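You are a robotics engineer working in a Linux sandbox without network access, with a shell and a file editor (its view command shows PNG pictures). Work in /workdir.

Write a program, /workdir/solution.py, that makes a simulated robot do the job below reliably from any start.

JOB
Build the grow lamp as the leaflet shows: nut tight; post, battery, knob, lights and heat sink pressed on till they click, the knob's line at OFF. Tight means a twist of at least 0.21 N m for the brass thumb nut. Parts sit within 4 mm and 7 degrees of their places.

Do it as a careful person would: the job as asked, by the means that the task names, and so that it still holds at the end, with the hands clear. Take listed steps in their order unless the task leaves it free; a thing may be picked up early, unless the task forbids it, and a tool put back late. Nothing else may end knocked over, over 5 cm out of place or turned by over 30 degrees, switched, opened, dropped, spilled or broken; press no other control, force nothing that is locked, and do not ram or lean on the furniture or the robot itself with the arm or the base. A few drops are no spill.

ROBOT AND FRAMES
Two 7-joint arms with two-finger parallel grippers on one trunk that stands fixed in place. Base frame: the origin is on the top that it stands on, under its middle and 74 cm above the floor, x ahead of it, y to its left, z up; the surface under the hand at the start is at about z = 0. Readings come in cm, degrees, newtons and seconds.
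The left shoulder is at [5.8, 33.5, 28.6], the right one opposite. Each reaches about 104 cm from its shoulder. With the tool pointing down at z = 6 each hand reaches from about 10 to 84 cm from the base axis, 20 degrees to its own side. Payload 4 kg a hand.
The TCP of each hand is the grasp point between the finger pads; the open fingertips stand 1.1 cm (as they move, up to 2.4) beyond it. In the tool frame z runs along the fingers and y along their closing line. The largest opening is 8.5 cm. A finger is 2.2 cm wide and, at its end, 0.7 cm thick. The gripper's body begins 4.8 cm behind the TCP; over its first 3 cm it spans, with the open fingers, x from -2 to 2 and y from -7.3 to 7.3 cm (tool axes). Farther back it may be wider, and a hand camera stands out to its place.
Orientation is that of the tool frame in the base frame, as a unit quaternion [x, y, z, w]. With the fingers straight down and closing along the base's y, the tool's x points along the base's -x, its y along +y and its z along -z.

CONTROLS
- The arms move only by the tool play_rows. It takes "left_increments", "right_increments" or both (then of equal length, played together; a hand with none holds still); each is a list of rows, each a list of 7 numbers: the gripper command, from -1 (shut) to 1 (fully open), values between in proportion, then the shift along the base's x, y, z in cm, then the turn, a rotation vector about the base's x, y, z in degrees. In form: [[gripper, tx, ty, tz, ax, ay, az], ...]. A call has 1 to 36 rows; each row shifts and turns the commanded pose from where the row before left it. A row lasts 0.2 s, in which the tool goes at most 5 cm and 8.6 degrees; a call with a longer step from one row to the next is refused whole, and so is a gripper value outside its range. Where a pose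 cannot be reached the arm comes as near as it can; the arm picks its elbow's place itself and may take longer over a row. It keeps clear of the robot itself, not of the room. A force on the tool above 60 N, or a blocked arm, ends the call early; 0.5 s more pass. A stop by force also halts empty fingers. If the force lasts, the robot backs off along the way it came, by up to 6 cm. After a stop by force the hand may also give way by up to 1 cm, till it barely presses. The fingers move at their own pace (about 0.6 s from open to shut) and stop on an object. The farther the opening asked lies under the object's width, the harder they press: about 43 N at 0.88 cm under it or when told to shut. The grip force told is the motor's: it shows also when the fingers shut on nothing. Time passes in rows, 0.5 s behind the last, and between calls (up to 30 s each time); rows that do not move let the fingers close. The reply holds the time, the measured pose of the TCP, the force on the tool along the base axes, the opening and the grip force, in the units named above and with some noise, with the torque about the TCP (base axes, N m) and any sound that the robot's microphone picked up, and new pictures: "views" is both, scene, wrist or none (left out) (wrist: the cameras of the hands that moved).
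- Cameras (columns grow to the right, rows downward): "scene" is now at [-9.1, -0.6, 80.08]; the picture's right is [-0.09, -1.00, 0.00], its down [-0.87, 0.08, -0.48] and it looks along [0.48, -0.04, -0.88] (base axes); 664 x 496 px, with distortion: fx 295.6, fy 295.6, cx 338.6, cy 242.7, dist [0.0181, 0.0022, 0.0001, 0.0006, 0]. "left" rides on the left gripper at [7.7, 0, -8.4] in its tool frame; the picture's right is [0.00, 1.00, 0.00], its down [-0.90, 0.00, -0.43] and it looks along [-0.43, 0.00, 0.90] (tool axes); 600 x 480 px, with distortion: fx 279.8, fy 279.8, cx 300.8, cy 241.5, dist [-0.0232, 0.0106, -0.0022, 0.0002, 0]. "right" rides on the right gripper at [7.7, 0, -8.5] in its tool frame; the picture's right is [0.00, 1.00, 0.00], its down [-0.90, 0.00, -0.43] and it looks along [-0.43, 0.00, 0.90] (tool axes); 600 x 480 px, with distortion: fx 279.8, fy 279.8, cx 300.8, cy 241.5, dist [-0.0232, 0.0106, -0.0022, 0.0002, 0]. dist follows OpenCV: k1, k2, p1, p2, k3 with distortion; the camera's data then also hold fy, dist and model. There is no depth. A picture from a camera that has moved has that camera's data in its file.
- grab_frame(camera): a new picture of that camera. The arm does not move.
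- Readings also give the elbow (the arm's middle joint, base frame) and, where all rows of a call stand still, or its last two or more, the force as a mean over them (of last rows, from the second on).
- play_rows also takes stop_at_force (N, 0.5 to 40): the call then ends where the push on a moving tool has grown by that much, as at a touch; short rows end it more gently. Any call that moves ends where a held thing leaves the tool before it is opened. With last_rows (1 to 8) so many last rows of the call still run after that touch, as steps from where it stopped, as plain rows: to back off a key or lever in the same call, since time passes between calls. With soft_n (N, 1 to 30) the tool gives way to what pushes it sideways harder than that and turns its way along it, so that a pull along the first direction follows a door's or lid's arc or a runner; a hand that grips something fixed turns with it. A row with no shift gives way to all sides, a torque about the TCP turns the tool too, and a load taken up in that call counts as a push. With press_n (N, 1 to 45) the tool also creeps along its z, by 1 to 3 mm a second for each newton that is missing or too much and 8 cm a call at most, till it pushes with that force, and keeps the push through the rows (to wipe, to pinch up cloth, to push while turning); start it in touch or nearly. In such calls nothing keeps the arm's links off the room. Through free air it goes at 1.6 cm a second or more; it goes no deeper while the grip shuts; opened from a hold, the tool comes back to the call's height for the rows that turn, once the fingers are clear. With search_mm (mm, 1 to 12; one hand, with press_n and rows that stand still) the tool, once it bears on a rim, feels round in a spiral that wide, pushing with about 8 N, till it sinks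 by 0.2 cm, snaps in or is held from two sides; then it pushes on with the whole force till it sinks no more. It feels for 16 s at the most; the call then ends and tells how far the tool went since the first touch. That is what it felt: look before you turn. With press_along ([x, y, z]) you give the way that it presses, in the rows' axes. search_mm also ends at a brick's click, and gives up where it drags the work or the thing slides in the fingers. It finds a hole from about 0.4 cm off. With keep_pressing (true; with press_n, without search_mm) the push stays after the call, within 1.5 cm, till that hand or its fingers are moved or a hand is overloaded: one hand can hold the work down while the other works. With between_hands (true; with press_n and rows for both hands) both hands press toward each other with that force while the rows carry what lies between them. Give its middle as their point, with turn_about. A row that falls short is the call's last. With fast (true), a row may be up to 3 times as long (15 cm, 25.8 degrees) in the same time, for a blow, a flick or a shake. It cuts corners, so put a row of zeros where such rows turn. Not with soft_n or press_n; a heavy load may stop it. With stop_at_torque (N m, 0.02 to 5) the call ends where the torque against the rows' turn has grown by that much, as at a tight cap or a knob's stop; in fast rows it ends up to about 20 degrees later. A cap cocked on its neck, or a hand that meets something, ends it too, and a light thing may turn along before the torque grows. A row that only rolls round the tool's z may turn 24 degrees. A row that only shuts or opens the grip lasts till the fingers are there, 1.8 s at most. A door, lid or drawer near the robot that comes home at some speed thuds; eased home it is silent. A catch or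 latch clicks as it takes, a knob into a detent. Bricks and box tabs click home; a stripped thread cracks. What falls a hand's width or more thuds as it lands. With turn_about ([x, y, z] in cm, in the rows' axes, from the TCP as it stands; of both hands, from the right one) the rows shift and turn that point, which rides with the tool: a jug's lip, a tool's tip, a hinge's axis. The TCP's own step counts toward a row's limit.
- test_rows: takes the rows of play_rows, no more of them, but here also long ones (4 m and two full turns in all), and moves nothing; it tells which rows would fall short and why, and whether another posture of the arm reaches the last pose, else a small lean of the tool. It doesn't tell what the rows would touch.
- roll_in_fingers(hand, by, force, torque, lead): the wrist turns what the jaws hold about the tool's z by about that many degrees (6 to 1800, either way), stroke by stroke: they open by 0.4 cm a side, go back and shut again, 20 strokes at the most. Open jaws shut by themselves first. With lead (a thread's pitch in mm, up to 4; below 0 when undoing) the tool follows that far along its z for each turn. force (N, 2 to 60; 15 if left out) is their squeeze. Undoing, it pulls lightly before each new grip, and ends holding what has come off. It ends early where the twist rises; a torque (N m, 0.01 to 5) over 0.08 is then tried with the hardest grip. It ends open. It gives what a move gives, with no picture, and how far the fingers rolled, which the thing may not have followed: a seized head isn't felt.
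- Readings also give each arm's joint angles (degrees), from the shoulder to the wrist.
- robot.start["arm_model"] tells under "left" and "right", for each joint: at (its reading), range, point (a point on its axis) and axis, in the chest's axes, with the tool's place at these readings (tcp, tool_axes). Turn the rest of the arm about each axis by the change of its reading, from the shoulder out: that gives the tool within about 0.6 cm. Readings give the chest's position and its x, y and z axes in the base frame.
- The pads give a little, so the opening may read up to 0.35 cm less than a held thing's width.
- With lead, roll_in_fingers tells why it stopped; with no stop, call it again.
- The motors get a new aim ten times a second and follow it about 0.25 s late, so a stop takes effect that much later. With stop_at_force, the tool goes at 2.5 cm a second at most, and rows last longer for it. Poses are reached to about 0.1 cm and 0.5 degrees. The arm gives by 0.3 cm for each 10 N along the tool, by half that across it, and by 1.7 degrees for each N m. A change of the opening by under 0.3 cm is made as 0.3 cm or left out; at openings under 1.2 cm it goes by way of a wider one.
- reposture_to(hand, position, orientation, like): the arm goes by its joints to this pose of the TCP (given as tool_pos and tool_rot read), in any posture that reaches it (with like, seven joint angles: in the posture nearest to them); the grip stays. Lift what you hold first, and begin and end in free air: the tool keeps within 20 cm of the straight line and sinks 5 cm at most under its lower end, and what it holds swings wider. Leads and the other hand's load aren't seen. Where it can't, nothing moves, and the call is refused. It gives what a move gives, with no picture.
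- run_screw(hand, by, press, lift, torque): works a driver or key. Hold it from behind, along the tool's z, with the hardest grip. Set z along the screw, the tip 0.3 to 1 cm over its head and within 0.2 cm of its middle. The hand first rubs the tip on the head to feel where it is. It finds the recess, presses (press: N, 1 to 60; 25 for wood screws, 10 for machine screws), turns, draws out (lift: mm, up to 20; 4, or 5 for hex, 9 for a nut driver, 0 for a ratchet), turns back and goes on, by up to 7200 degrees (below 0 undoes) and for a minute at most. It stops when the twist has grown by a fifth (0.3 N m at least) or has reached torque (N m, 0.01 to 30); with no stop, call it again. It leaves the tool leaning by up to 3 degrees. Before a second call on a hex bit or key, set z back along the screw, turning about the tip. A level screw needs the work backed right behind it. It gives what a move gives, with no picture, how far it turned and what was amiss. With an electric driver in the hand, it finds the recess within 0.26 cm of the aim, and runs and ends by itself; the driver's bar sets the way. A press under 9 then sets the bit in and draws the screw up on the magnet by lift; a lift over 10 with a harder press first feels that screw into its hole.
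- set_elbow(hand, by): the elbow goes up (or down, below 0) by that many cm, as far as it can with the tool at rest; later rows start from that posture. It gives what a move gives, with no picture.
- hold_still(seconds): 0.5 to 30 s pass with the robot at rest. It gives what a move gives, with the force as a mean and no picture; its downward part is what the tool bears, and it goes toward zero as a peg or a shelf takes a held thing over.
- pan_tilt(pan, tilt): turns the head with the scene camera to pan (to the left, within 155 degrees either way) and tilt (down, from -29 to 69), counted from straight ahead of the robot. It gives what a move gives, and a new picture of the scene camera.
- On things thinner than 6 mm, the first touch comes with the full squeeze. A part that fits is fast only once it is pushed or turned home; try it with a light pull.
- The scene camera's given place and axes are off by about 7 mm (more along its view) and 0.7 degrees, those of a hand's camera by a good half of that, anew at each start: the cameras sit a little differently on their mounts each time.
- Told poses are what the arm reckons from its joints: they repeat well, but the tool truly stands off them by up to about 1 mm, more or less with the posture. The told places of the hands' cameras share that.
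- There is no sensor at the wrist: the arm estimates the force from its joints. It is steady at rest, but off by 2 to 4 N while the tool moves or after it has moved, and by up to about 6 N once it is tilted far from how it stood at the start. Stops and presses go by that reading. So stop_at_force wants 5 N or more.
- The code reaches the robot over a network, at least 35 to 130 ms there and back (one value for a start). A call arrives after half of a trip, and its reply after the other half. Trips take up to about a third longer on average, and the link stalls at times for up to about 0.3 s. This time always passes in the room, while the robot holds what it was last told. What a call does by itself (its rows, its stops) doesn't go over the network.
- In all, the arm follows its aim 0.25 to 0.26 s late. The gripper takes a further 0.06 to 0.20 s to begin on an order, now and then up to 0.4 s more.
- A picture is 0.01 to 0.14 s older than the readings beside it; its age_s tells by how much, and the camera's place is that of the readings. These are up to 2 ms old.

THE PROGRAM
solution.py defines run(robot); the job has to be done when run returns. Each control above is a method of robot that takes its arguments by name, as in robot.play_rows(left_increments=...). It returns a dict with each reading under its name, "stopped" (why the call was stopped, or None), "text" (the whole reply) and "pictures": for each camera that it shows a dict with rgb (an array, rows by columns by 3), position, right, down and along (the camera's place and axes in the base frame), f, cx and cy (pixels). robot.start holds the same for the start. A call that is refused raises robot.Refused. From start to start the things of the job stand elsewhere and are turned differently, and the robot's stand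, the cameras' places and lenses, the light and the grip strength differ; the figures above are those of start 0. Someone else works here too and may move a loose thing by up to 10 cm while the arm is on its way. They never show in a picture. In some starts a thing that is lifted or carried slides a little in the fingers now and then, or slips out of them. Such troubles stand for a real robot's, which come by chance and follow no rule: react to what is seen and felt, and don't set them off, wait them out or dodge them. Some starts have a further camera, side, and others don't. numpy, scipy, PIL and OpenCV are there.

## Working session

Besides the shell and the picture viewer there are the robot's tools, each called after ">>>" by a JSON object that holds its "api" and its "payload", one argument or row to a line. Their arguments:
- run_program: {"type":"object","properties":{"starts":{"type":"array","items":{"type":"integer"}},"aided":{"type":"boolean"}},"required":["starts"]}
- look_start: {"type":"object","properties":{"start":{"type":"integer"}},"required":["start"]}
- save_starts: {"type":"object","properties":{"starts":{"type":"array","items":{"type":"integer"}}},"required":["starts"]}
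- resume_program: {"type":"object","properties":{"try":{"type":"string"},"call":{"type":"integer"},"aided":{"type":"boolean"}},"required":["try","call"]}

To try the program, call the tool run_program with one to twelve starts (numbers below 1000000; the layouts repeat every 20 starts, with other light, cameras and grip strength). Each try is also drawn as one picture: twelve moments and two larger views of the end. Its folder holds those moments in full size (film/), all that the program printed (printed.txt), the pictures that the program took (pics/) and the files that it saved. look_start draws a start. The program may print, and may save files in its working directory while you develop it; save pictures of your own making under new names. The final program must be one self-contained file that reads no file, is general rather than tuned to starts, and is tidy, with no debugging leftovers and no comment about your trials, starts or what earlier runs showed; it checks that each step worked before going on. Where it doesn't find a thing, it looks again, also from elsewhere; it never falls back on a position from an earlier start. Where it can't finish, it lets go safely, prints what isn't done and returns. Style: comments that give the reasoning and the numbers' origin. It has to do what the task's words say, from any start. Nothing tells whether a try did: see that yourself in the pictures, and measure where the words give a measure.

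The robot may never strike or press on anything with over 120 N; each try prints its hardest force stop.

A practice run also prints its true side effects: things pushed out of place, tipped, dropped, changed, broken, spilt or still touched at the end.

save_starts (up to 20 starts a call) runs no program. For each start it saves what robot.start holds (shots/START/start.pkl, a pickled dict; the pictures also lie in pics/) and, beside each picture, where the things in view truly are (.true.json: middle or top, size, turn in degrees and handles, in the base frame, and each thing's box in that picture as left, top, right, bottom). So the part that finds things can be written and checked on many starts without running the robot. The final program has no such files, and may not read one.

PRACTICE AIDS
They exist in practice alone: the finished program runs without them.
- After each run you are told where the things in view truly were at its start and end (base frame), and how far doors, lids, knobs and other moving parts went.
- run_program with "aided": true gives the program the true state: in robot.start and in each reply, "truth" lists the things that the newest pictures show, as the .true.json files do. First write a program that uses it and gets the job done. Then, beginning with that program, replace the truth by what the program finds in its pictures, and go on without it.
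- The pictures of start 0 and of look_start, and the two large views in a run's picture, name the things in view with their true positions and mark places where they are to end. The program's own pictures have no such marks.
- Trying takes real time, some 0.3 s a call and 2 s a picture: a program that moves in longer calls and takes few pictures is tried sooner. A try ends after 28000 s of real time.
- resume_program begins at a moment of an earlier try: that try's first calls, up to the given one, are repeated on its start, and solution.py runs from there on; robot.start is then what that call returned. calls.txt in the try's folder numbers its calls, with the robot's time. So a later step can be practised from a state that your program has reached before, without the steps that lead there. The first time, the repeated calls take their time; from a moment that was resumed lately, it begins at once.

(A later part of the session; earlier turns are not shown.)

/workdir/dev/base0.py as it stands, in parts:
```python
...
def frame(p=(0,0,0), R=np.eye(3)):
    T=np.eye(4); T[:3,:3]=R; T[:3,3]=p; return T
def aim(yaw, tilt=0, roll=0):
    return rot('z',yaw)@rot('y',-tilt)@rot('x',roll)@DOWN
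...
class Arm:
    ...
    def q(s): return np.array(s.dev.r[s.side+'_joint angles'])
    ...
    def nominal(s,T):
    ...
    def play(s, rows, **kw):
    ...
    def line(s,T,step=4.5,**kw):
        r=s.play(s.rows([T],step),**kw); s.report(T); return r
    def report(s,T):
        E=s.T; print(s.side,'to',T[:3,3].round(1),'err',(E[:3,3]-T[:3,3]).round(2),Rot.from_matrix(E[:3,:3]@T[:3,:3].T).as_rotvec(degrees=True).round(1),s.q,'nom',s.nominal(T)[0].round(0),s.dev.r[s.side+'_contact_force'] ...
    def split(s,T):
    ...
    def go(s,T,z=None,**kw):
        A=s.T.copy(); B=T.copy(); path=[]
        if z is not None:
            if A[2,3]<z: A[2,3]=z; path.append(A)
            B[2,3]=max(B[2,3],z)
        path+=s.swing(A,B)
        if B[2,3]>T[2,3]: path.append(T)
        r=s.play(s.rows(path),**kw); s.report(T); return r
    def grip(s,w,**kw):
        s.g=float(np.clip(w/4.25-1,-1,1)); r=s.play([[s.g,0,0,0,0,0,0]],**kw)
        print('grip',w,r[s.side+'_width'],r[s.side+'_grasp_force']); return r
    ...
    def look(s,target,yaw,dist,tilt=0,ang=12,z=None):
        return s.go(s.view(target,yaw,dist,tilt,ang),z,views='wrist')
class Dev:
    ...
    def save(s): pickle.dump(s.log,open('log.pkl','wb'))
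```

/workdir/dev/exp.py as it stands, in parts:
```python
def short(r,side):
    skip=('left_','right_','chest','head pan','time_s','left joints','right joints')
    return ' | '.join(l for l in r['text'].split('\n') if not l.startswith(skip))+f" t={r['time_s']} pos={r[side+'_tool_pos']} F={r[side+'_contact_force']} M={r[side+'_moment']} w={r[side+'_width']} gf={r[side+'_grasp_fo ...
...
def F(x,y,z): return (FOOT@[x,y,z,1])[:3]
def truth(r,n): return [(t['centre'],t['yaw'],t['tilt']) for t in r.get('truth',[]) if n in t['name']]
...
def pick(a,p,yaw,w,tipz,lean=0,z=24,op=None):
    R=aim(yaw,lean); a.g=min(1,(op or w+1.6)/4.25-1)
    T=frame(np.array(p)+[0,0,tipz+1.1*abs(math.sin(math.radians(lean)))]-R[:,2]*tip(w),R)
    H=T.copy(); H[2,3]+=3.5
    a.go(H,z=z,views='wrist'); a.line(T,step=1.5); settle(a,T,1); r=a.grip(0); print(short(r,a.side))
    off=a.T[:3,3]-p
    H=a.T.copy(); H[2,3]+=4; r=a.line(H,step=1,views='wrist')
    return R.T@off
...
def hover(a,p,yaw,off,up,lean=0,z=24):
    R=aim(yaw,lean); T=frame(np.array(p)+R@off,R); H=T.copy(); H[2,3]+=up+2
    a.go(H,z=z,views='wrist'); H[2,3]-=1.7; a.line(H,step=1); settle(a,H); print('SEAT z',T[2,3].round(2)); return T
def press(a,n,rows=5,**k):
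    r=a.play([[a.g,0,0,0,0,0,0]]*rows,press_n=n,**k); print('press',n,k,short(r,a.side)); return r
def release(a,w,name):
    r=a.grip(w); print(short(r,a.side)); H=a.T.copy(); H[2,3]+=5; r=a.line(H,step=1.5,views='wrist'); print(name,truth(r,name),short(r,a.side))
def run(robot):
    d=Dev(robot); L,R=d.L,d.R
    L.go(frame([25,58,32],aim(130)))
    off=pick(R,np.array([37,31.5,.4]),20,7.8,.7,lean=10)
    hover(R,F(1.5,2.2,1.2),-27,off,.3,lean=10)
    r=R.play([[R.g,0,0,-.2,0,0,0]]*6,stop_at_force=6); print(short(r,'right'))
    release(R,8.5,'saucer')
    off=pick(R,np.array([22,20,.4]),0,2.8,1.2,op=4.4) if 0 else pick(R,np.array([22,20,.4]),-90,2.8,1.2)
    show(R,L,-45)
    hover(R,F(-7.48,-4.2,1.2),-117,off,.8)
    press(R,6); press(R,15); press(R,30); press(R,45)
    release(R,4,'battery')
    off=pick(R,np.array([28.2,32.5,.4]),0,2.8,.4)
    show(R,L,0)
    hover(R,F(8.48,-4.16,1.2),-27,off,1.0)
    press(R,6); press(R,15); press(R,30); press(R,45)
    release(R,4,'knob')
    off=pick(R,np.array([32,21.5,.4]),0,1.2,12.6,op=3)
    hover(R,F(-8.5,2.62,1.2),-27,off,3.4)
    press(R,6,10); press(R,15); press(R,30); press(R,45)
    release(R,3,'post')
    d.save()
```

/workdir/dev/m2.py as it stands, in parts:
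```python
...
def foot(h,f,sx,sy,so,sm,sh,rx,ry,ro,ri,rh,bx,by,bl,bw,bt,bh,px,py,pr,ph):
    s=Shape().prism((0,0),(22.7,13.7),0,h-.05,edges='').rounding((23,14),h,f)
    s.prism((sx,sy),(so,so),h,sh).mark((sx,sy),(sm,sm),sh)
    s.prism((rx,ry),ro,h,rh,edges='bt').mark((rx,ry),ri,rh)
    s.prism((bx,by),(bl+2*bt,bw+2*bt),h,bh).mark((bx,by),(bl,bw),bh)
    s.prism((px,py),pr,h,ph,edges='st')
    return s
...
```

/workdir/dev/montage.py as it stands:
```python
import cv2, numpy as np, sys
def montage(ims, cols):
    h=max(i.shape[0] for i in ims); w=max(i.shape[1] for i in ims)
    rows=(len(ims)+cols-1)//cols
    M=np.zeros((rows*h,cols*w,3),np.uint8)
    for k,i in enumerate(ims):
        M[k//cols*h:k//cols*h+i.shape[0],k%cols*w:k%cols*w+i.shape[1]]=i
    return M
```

```bash
cd /workdir; head -n 84 runs/005_start0/printed.txt | cut -c1-215 | sed 's/stops so far: //; s/ nom .*\] \[/ [/' ; python3 - <<'E'
import sys; sys.path.insert(0,'dev')
from lib import *
L=pickle.load(open('runs/005_start0/log.pkl','rb'))
ims=[p['rgb'][::-1,::-1,::-1][40:400,100:500] for r in L for p in r['pictures'].values()]
cv2.imwrite('view/a.png',montage(ims,5)); print(len(ims))
E
```

```text
left to [25. 58. 32.] err [-0.06 -0.06  0.08] [ 0.1 -0.4  0.1] [-63.5   1.2 -10.4 102.8   0.   75.7 103. ] [-0.3, 0.7, -2.2]
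right to [36.8 31.4  6.1] err [-0.03 -0.05 -0.02] [-0.2 -0.1 -0.1] [ 59.1  67.2 -27.9  43.6  36.   68.9 118.1] [-1.4, -0.4, 0.3]
right to [36.8 31.4  2.6] err [-0.01  0.    0.02] [ 0.1 -0.1 -0.2] [ 58.9  69.3 -27.2  45.5  36.7  64.7 116.8] [-2.1, 0.6, 1.3]
   settle [-0.01 -0.01  0.05] [0.2 0.  0.5]
grip 0 7.76 42.6
 t=11.8 pos=[36.8, 31.42, 2.73] F=[-2.2, 1.7, 2.3] M=[-0.3, -0.24, -0.17] w=7.76 gf=42.6
right to [36.8 31.4  6.7] err [-0.05  0.04  0.  ] [-0.   0.1  0.1] [ 58.9  66.5 -28.1  44.   35.8  68.7 118.6] [-1.8, 0.7, -1.9]
right to [29.3 -4.7  5.8] err [-0.    0.02 -0.03] [ 0.1  0.4 -0. ] [ 45.4  33.  -17.8 121.7  38.3  32.   58.8] [-1.0, -0.7, 0.3]
right to [29.3 -4.7  4.1] err [ 0.02  0.01 -0.03] [ 0.  -0.  -0.1] [ 47.8  35.2 -15.  122.5  41.2  29.   55.5] [-1.2, 1.0, 0.7]
   settle [ 0.04 -0.02  0.01] [ 0.  -0.  -0.1]
   settle [ 0.04 -0.02  0.  ] [ 0.  -0.  -0.1]
SEAT z 3.53
STOP stopped in row 6 (right hand): the force on the tool changed by as much as was asked; the commanded pose now lies on the row's line, as far along as the tool got
stopped in row 6 (right hand): the force on the tool changed by as much as was asked; the commanded pose now lies on the row's line, as far along as the tool got t=21.9 pos=[29.16, -4.64, 3.54] F=[-1.8, 0.7, 1.3] M=
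grip 8.5 8.51 0.0
 t=22.8 pos=[29.26, -4.76, 3.55] F=[-2.0, 0.5, 0.4] M=[-0.16, -0.18, 0.0] w=8.51 gf=0.0
right to [29.3 -4.8  8.6] err [-0.06  0.    0.04] [-0.3 -0.2  0.1] [ 43.6  29.5 -20.8 120.5  35.3  36.9  61.7] [-0.5, 0.3, -2.3]
saucer [([29.4, -4.7, 2.2], -137.0, 0)]  t=24.1 pos=[29.2, -4.76, 8.59] F=[-0.5, 0.3, -2.3] M=[-0.01, -0.09, -0.09] w=8.51 gf=0.0
right to [22.  20.   7.5] err [ 0.    0.09 -0.1 ] [ 0.1  0.1 -0.2] [ 64.   47.9 -16.4  80.7  15.   53.4   5.7] [-1.7, -0.2, -0.4]
right to [22. 20.  4.] err [-0.04 -0.12  0.03] [ 0.1  0.1 -0.2] [ 64.3  50.6 -15.6  82.4  15.8  49.    5. ] [-1.7, -0.2, -0.7]
   settle [ 0.05  0.06 -0.03] [ 0.1 -0.4  0.4]
grip 0 2.8 42.4
 t=31.2 pos=[22.04, 20.07, 3.95] F=[-0.1, -0.5, -0.3] M=[0.06, 0.08, 0.01] w=2.8 gf=42.4
right to [22.  20.1  8. ] err [ 0.05 -0.01  0.09] [0. 0. 0.] [ 64.2  47.3 -16.4  80.6  15.3  54.1   5.9] [-1.2, 0.2, -2.3]
right to [38.  5. 30.] err [-0.05 -0.01 -0.01] [-0.4  0.2 -0. ] [ 33.6  29.4 -28.2  72.2  13.7  82.   74.2] [-0.2, -0.2, -0.5]
left to [38.  10.9 31. ] err [-0.01 -0.05  0.03] [ 0.1 -0.1  0.1] [-31.9  50.9 -23.6 128.2 -73.1  83.5  -8.3] [-0.7, 3.2, -1.8]
left to [25. 58. 32.] err [-0.03  0.1  -0.01] [ 0.   0.  -0.1] [-60.2   1.5  -7.2 102.7   0.2  75.8 103. ] [-0.9, -0.9, -1.4]
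right to [27.9  6.1  7.6] err [ 0.02  0.01 -0.01] [ 0.1 -0.4  0.5] [ 53.   36.7 -11.5 104.   11.   40.1  -7.2] [-1.0, -1.6, -0.3]
right to [27.9  6.1  5.8] err [-0.03  0.   -0.06] [-0.   0.3 -0.5] [ 53.1  38.7 -11.  104.5  10.9  37.9  -7.9] [-1.2, -1.0, 0.2]
   settle [0.06 0.   0.09] [-0.  -0.4  0.2]
   settle [-0.04  0.01 -0.05] [0.  0.  0.1]
SEAT z 4.75
press 6 {}  t=60.0 pos=[27.93, 6.17, 4.88] F=[0.5, -0.1, 4.4] M=[0.26, -0.25, -0.1] w=2.8 gf=43.1
press 15 {} heard: snap t=61.5 pos=[27.97, 6.21, 4.77] F=[-0.7, -3.0, 14.9] M=[0.16, -0.2, -0.11] w=2.8 gf=42.3
press 30 {}  t=63.1 pos=[27.97, 6.21, 4.77] F=[-2.7, -6.9, 29.6] M=[0.05, -0.11, -0.12] w=2.8 gf=42.9
press 45 {}  t=64.6 pos=[27.97, 6.21, 4.76] F=[-4.8, -11.0, 44.2] M=[0.03, -0.03, -0.13] w=2.8 gf=42.9
grip 4 4.0 0.0
 t=66.0 pos=[27.99, 6.16, 4.75] F=[-1.4, -1.2, -1.0] M=[0.34, -0.11, -0.18] w=4.0 gf=0.0
right to [28.   6.2  9.8] err [-0.11 -0.04 -2.05] [ 0.1  0.5 -0.4] [ 52.3  36.5 -11.9 104.1  10.5  40.2  -7.1] [-1.9, 0.8, -2.0]
battery [([27.8, 6.1, 2.6], -117.0, 0)]  t=67.3 pos=[27.88, 6.12, 7.7] F=[-1.9, 0.8, -2.0] M=[-0.19, -0.2, -0.21] w=4.0 gf=0.1
right to [28.2 32.5  6.7] err [-0.02 -0.01 -0.12] [0.  0.  0.1] [ 62.2  70.6 -36.2  36.4  34.5  79.5  97.1] [-0.2, 0.0, -1.6]
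right to [28.2 32.5  3.2] err [0.03 0.01 0.06] [0.  0.  0.1] [ 62.   72.7 -35.5  38.   34.9  75.9  96.5] [-0.4, -0.4, -1.7]
   settle [0.03 0.   0.02] [0.  0.  0.2]
grip 0 2.8 42.6
 t=76.8 pos=[28.23, 32.5, 3.2] F=[-0.2, -0.2, -1.6] M=[-0.09, 0.07, 0.03] w=2.8 gf=42.6
right to [28.2 32.5  7.2] err [-0.02 -0.01  0.01] [0.  0.1 0. ] [ 61.9  70.4 -37.8  36.   35.8  80.3  96.3] [-2.6, 1.5, -1.4]
right to [38.  5. 30.] err [-9.88 27.43 -6.56] [ 0.3 -0.3 -0.3] [ 71.2  69.6 -35.1   1.1  35.1 109.1 107.9] [0.0, -0.8, -1.2]
STOP stopped in row 15 (right hand): the arm was blocked (hand on the other arm); the commanded pose is now the measured one
left to [38.  10.9 31. ] err [-9.03 27.79 -6.64] [ 46.7 -89.3 -36.9] [-52.4  14.3  -8.4 116.2 -22.6  79.   57.6] [0.2, -0.6, -1.3]
left to [25. 58. 32.] err [-0.04  0.11 -0.03] [ 1.  -1.1  0.1] [-57.8   0.4  -4.4 103.9  -0.2  74.2 103.3] [-1.4, -1.1, -1.4]
right to [20.6 -8.1  7. ] err [0.15 0.05 0.01] [ 0.1 -0.1  0. ] [ 10.3  55.6 -79.5 132.3  68.8  60.6  19.3] [-2.0, -1.1, -0.2]
right to [20.6 -8.1  5.3] err [-0.03  0.01 -0.02] [ 0.1 -0.1  0.2] [ 12.   57.1 -76.5 133.5  72.6  59.   16.5] [-1.1, -0.1, -1.3]
   settle [-0.06 -0.07  0.06] [0.1 0.3 0.1]
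   settle [-0.02  0.03 -0.05] [-0.1 -0.2 -0.4]
SEAT z 4.0
press 6 {} 1 t=98.1 pos=[20.63, -8.12, 4.12] F=[-2.2, -1.1, 1.2] M=[0.05, -0.26, -0.05] w=2.8 gf=42.7
press 15 {} 1 t=99.7 pos=[20.62, -8.1, 4.1] F=[-2.8, -3.2, 14.5] M=[-0.01, -0.25, -0.04] w=2.8 gf=42.7
press 30 {} heard: snap | 1 t=101.3 pos=[20.57, -8.16, 3.9] F=[-2.7, -5.1, 29.1] M=[-0.08, -0.23, -0.07] w=2.8 gf=43.4
STOP stopped in row 3 (right hand): the force on the tool passed its limit at 60 N (the readings are from after the stop); the commanded pose is now the measured one
press 45 {} 2, the hardest at 60 N | stopped in row 3 (right hand): the force on the tool passed its limit at 60 N (the readings are from after the stop); the commanded pose is now the measured one t=1
grip 4 4.0 0.1
2, the hardest at 60 N t=103.3 pos=[20.52, -8.16, 3.58] F=[-2.1, -0.6, -0.5] M=[0.02, -0.28, -0.1] w=4.0 gf=0.1
right to [20.5 -8.2  8.6] err [0.01 0.05 0.06] [-0.  -0.1 -0. ] [  9.3  52.6 -81.2 131.6  64.9  60.4  21.4] [-2.1, -1.3, -1.8]
knob [([20.5, -8.1, 2.1], -117.0, 0)] 2, the hardest at 60 N t=104.7 pos=[20.53, -8.11, 8.64] F=[-2.1, -1.3, -1.8] M=[0.36, -0.13, -0.04] w=4.0 gf=0.1
right to [32.  21.5 18.9] err [ 0.04 -0.06 -0.07] [-0.1 -0.2  0. ] [ 39.8  65.4 -79.7  58.1  64.   94.9  83.3] [-2.1, -0.3, -0.2]
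right to [32.  21.5 15.4] err [-0.04  0.05 -0.05] [-0.2  0.2  0.3] [ 39.   68.3 -79.6  60.9  65.9  92.1  82. ] [-1.9, 0.6, 1.0]
   settle [0.08 0.04 0.13] [ 0.5  0.2 -0.2]
grip 0 1.2 42.7
2, the hardest at 60 N t=111.3 pos=[32.08, 21.45, 15.47] F=[-1.1, -0.5, 0.3] M=[-0.04, -0.14, -0.06] w=1.2 gf=42.7
right to [32.1 21.4 19.5] err [-0.04  0.07  0.06] [ 0.6 -0.1 -0. ] [ 39.6  65.  -80.   57.7  63.6  95.   83.5] [-1.1, -0.4, -3.7]
right to [34.4  3.8 21.7] err [-0.01 -0.03 -0.08] [-0.5 -0.1  0.3] [ 12.1  54.9 -86.2  88.5  54.8  88.3  54.5] [-1.3, -0.6, -1.4]
right to [34.4  3.8 20. ] err [0.04 0.01 0.08] [ 0.1 -0.1 -0.2] [ 11.7  55.8 -85.3  90.5  55.9  85.9  53.3] [0.0, 0.3, -2.4]
   settle [-0.02 -0.02 -0.01] [ 0.1  0.4 -0.2]
   settle [-0.04 -0.03 -0.04] [-0.  -0.1  0.4]
SEAT z 16.27
press 6 {} 2, the hardest at 60 N t=119.6 pos=[34.42, 3.84, 17.1] F=[-1.5, -0.5, -0.8] M=[0.13, 0.07, -0.06] w=1.2 gf=42.8
press 15 {} 2, the hardest at 60 N t=121.1 pos=[34.45, 3.91, 16.36] F=[-1.4, -2.7, 14.5] M=[-0.01, 0.08, -0.07] w=1.2 gf=42.2
press 30 {} heard: snap | 2, the hardest at 60 N t=122.7 pos=[34.33, 3.91, 16.23] F=[-5.0, -6.4, 28.3] M=[-0.03, 0.09, -0.11] w=1.2 gf=42.5
press 45 {} 2, the hardest at 60 N t=124.2 pos=[34.31, 3.91, 16.14] F=[-5.5, -10.5, 44.7] M=[-0.18, 0.28, -0.06] w=1.2 gf=42.9
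grip 3 3.01 0.0
2, the hardest at 60 N t=126.2 pos=[34.3, 3.9, 16.13] F=[-0.7, -0.1, -1.3] M=[0.06, -0.01, -0.08] w=3.01 gf=0.0
right to [34.3  3.9 21.1] err [ 0.13 -0.08 -2.28] [0. 0. 0.] [ 11.9  55.4 -82.9  91.7  55.5  83.2  54. ] [-2.9, 0.9, -2.0]
post [([34.2, 3.9, 9.5], -117.0, 0)] 2, the hardest at 60 N t=127.6 pos=[34.43, 3.82, 18.85] F=[-2.9, 0.9, -2.0] M=[0.02, -0.31, -0.2] w=3.01 gf=0.1
17
```

View /workdir/view/a.png

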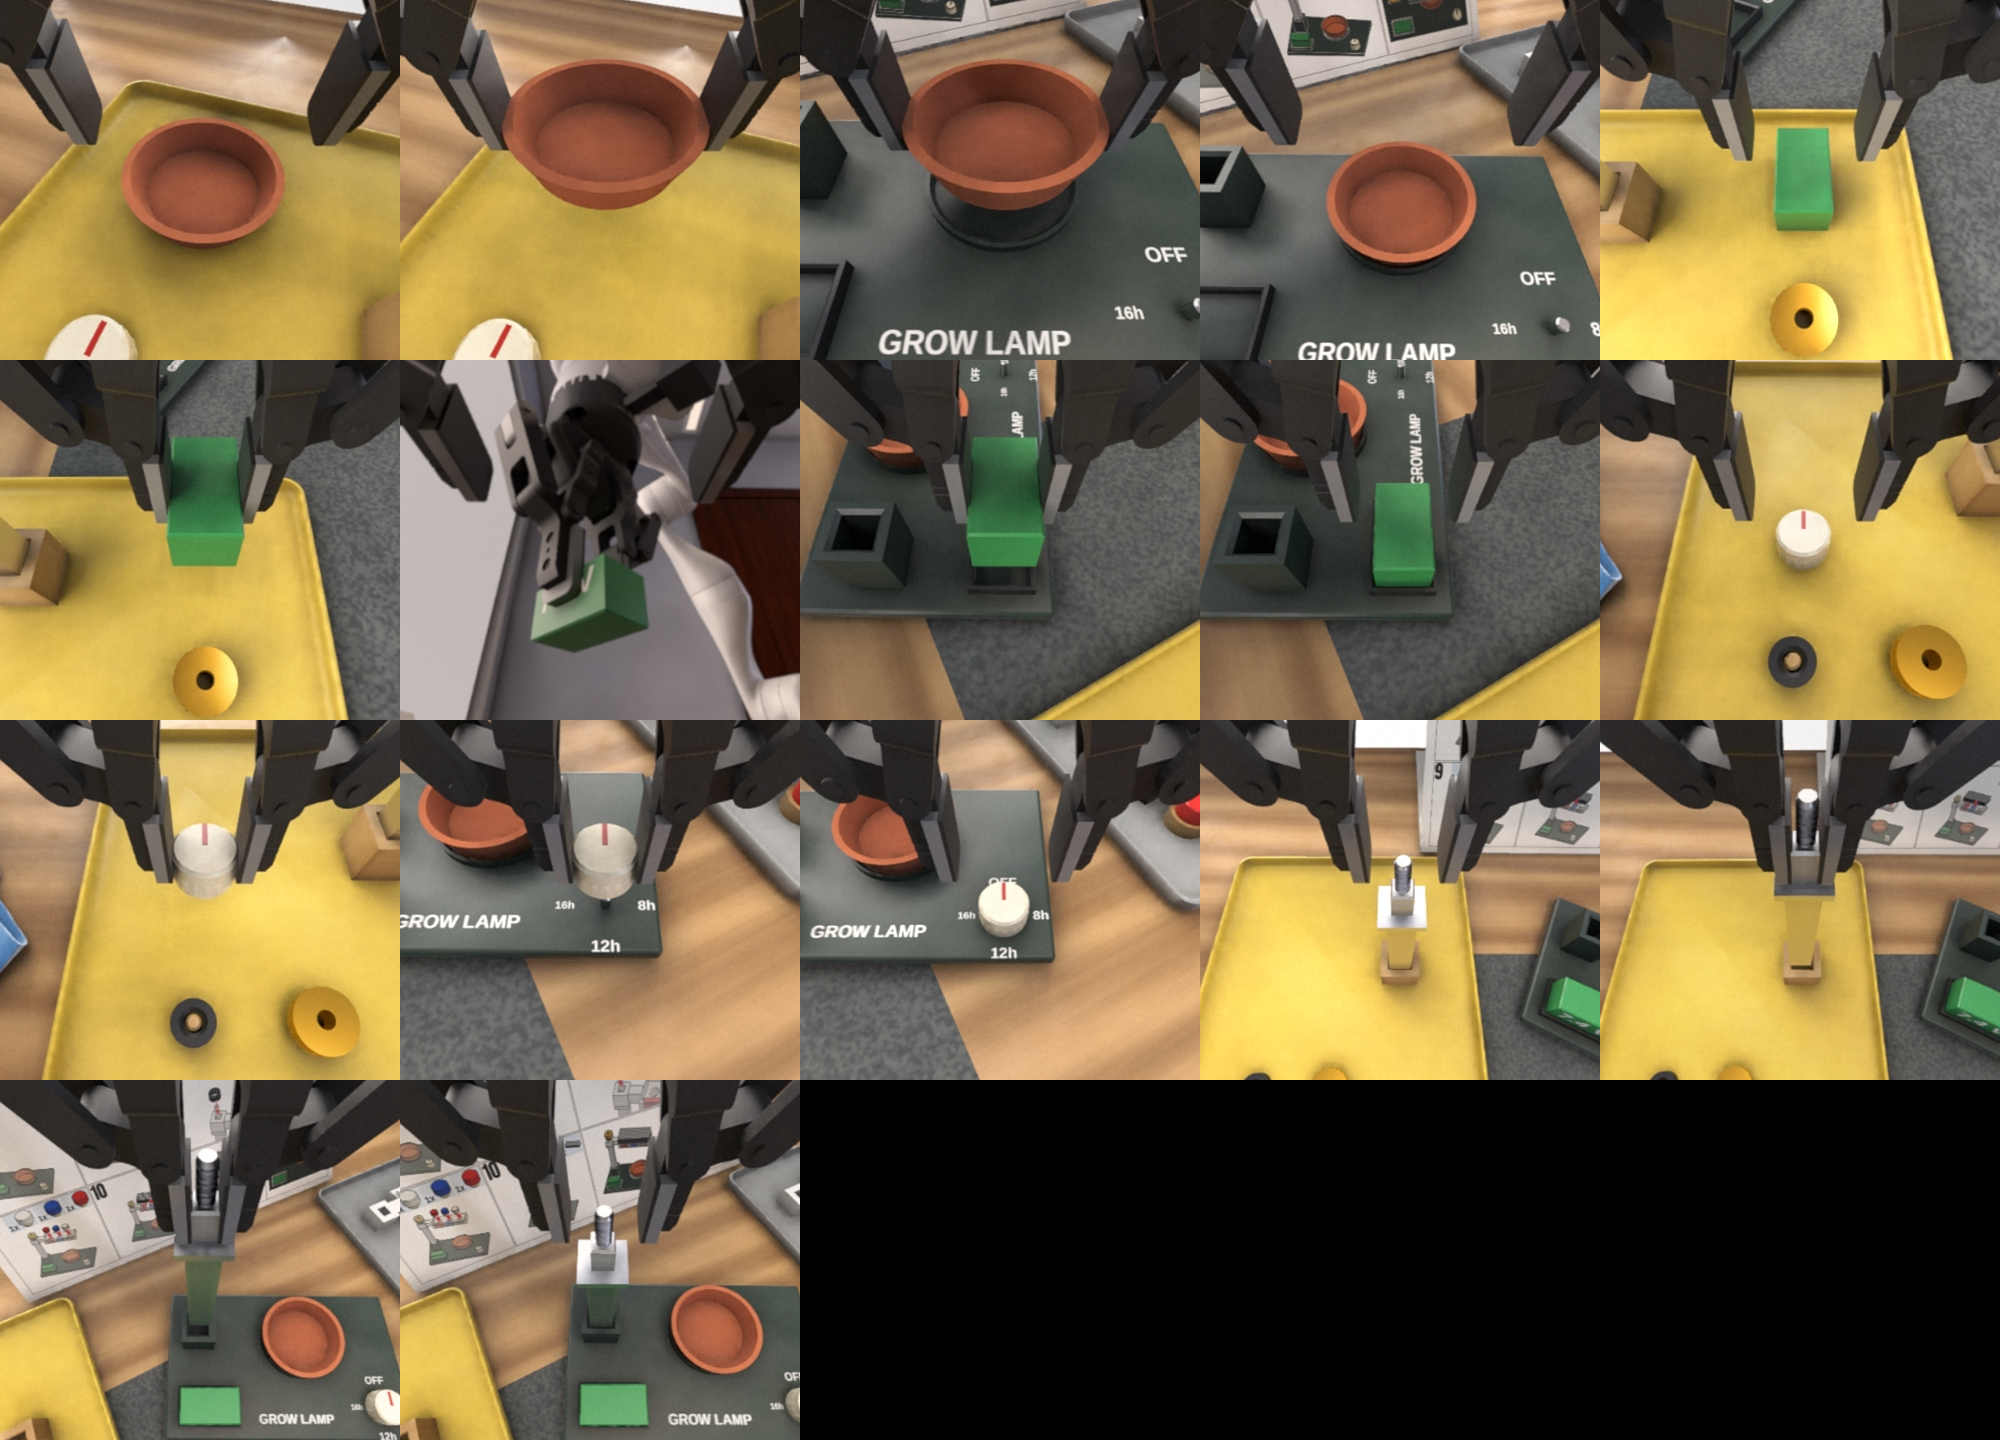

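```bash
cd /workdir
python3 - <<'E'
s=open('dev/exp.py').read()
s=s[:s.index('def run(robot)')]
s=s.replace("skip=(","skip=('stops so far',")
s+='''def run(robot):
    d=Dev(robot); L,R=d.L,d.R
    print(list(robot.start))
    R.g=-.3
    H=R.T.copy(); H[2,3]=24; R.line(H)
    off=pick(R,np.array([37.5,-23.55,.4]),-90,2.7,.35)
    T=hover(R,F(-8.5,2.62,13.7),-117,off,4.1,z=24)
    press(R,6,18); r=press(R,15); 
    for k in range(3):
        r=R.play([[R.g,0,0,0,0,0,0]]*2); print(short(r,'right'))
    r=R.grip(4); print(short(r,'right'))
    for k in range(4):
        r=R.play([[R.g,0,0,.3,0,0,0]]); print(short(r,'right'))
    release(R,4,'head')
    H=R.T.copy(); H[2,3]=22; R.line(H)
    R.go(frame([25,20,22],aim(-30)))
    off=pick(R,np.array([22,33,.4]),-30,2.2,.15,z=18)
    R.go(frame([25,18,18],aim(-30)))
    hover(R,F(-8.5,2.62,15.7),-27,off,2.1,z=23)
    press(R,5,10); release(R,3.2,'spacer')
    off=pick(R,np.array([22,27,.4]),-30,3,.3,z=22)
    R.go(frame([25,18,18],aim(-30)))
    R.go(frame([38,5,30],aim(0)),z=20)
    L.look([38,5,27.5],-90,14,tilt=110,z=30)
    L.go(frame([25,58,32],aim(130)))
    hover(R,F(-8.5,2.62,16.5),-27,off,1.3,z=23)
    r=press(R,6,10,views='wrist'); print(truth(r,'nut'))
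    for k in range(3):
        r=R.dev.r=robot.roll_in_fingers(hand='right',by=720,force=15,torque=0.25,lead=1.25); print(short(r,'right'),[(k,v) for k,v in r.items() if not k.startswith(('left','right_','truth','text','chest'))])
        r=R.play([[1,0,0,0,0,0,0]],views='wrist'); print(truth(r,'nut'),truth(r,'foot'))
    d.save()
'''
open('dev/exp.py','w').write(s)
s=open('dev/base0.py').read()
s=s.replace("s.q,'nom',s.nominal(T)[0].round(0),","s.q.round(),")
open('dev/base0.py','w').write(s)
E
cat dev/base0.py dev/exp.py > solution.py; tail -2 runs/005_start0/calls.txt
```

```text
65 126.2 s play_rows
66 127.6 s play_rows
```

>>> {"api": "resume_program", "payload": {
  "try": "005_start0",
  "call": 66,
  "aided": true
}}

```text
start 0: the program ran to its end; ended at 226 s after 59 calls; force stops 1, the hardest at 60 N; side effects: none; picture: runs/006_start0/film.png
truly, at the start (base frame, cm): lamp foot middle [28.2, -2.4, 2.3], turned -117.0 degrees; clay saucer middle [37.0, 31.5, 1.4], turned -90.0 degrees; white lamp head middle [37.5, -30.9, 1.4], turned -90.0 degrees; black spacer middle [22.0, 33.0, 0.8], turned -90.0 degrees; green battery middle [22.0, 20.0, 1.8], turned -90.0 degrees; timer knob middle [28.2, 32.5, 1.3], turned -90.0 degrees; square lamp post middle [32.0, 21.5, 8.7], turned -90.0 degrees; brass thumb nut middle [22.0, 27.0, 1.1], turned -90.0 degrees; red plug-in light middle [21.5, -24.5, 1.5], turned -90.0 degrees; blue plug-in light middle [21.5, -31.0, 1.5], turned -90.0 degrees; white plug-in light middle [18.6, -36.9, 1.5], turned -101.0 degrees; black heat sink middle [27.5, -28.8, 1.6], turned -82.0 degrees; grow lamp leaflet middle [55.5, -2.0, 13.3], turned -90.0 degrees; yellow lamp tray middle [30.0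, 27.0, 1.7], turned -90.0 degrees; grey lamp tray middle [30.0, -31.0, 0.7], turned -90.0 degrees
truly, at the end (base frame, cm): lamp foot middle [28.1, -2.5, 2.3], turned -117.0 degrees; clay saucer middle [29.3, -4.8, 2.2], turned -137.0 degrees; white lamp head middle [30.9, -2.7, 14.4], turned -117.0 degrees; black spacer middle [34.3, 3.8, 16.2], turned -86.0 degrees; green battery middle [27.8, 6.1, 2.6], turned -117.0 degrees; timer knob middle [20.5, -8.1, 2.1], turned -117.0 degrees; square lamp post middle [34.2, 3.9, 9.5], turned -117.0 degrees; brass thumb nut middle [24.3, 18.5, 1.1], turned -88.0 degrees; red plug-in light middle [21.5, -24.5, 1.5], turned -90.0 degrees; blue plug-in light middle [21.5, -31.0, 1.5], turned -90.0 degrees; white plug-in light middle [18.6, -36.9, 1.5], turned -101.0 degrees; black heat sink middle [27.5, -28.8, 1.6], turned -82.0 degrees; grow lamp leaflet middle [55.5, -2.0, 13.3], turned -90.0 degrees; yellow lamp tray middle [30.0, 27.0, 1.7], turned -90.0 degrees; blue towel middle [21.9, 52.0, 2.0], its own corners [[20.0, 52.3, 0.1], [13.4, 47.8, 1.2], [30.0, 46.6, 1.5], [36.3, 48.4, 0.1]], 21% lying open; grey lamp tray middle [30.0, -31.0, 0.7], turned -90.0 degrees
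1.7
 t=185.0 pos=[22.04, 27.01, 3.11] F=[-1.1, -0.2, 0.2] M=[-0.09, -0.01, -0.1] w=0.0 gf=31.7
right to [22.  27.   7.1] err [-0.01 -0.06  0.02] [0. 0. 0.] [ 51.  70. -66.  62.  61.  80.  43.] [-3.1, 0.9, -1.0]
right to [25. 18. 18.] err [ 0.   -0.04  0.03] [ 0.2 -0.2  0.1] [ 38.  58. -74.  75.  55.  84.  43.] [-0.7, 0.3, -1.2]
right to [38.  5. 30.] err [-0.02  0.06  0.06] [ 0.1  0.  -0.1] [ 14.  52. -89.  72.  53. 100.  91.] [-0.9, -0.2, -0.8]
left to [38.  11.4 29.9] err [-0.02  0.06  0.07] [-0.  -0.2  0.2] [-29.  62. -21. 127. -72.  91.   1.] [0.6, 3.2, -2.6]
left to [25. 58. 32.] err [-0.01  0.05  0.  ] [-0.1 -0.3  0.1] [-55.   1.  -2. 103.  -0.  76. 103.] [-1.2, 0.0, -1.0]
right to [34.4  3.9 22.5] err [-0.   -0.02 -0.02] [-0.1  0.1  0.2] [ 12.  51. -82.  88.  51.  86.  58.] [-1.3, -0.3, -1.7]
right to [34.4  3.9 20.8] err [ 0.04  0.04 -0.01] [ 0.3 -0.3  0.1] [ 12.  52. -81.  90.  52.  83.  56.] [-1.5, -2.1, -1.0]
   settle [-0.   -0.03  0.03] [-0.1  0.1  0.1]
   settle [-0.   -0.03  0.03] [-0.1  0.1  0.1]
SEAT z 19.21
press 6 {'views': 'wrist'}  t=214.2 pos=[34.41, 3.96, 20.17] F=[-2.9, -2.9, 7.3] M=[-0.1, -0.3, -0.1] w=0.0 gf=33.0
[([24.3, 18.5, 1.1], -88.0, 0)]
fingers rolled: 0.0 | strokes: 0 | stopped: the jaws are shut, and hold nothing t=216.3 pos=[34.36, 3.87, 20.2] F=[-2.7, -0.9, -0.7] M=[0.04, -0.31, -0.12] w=0.0 gf=32.2 [('stopped', 'the jaws are shut, and hold nothing'), ('time_s', 216.3), ('head pan, tilt', [-4.9, 61.2]), ('stops so far', '2, the hardest at 60 N'), ('fingers rolled', 0.0), ('strokes', 0), ('pictures', {})]
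[([24.3, 18.5, 1.1], -88.0, 0)] [([28.1, -2.5, 2.3], -117.0, 0)]
fingers rolled: 0.0 | strokes: 0 | stopped: the grip shut on nothing t=220.4 pos=[34.36, 3.87, 20.2] F=[-2.6, -0.3, -1.3] M=[0.01, -0.38, -0.21] w=0.0 gf=35.1 [('stopped', 'the grip shut on nothing'), ('time_s', 220.4), ('head pan, tilt', [-4.9, 61.2]), ('stops so far', '2, the hardest at 60 N'), ('fingers rolled', 0.0), ('strokes', 0), ('pictures', {})]
[([24.3, 18.5, 1.1], -88.0, 0)] [([28.1, -2.5, 2.3], -117.0, 0)]
fingers rolled: 0.0 | strokes: 0 | stopped: the jaws are shut, and hold nothing t=224.6 pos=[34.35, 3.87, 20.2] F=[-2.5, -0.1, -1.3] M=[-0.07, -0.28, -0.27] w=0.0 gf=33.7 [('stopped', 'the jaws are shut, and hold nothing'), ('time_s', 224.6), ('head pan, tilt', [-4.9, 61.2]), ('stops so far', '2, the hardest at 60 N'), ('fingers rolled', 0.0), ('strokes', 0), ('pictures', {})]
[([24.3, 18.5, 1.1], -88.0, 0)] [([28.1, -2.5, 2.3], -117.0, 0)]
```

```bash
cd /workdir; ls; wc src/* dev/*
```

```text
dev
pics
runs
shots
solution.py
src
start0
view
  195   959  7189 src/10_geometry.py
   48   305  1968 src/20_shapes.py
  157  1081  7606 src/30_vision.py
   40   146  2579 dev/ba.py
   91   237  4502 dev/base0.py
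   62   171  3339 dev/exp.py
   50   169  3062 dev/lib.py
    4    23   273 dev/m1.py
   27    76  1911 dev/m2.py
   23    86  2311 dev/m3.py
   21    68  1489 dev/meas.py
    8    28   313 dev/montage.py
  726  3349 36542 total
```

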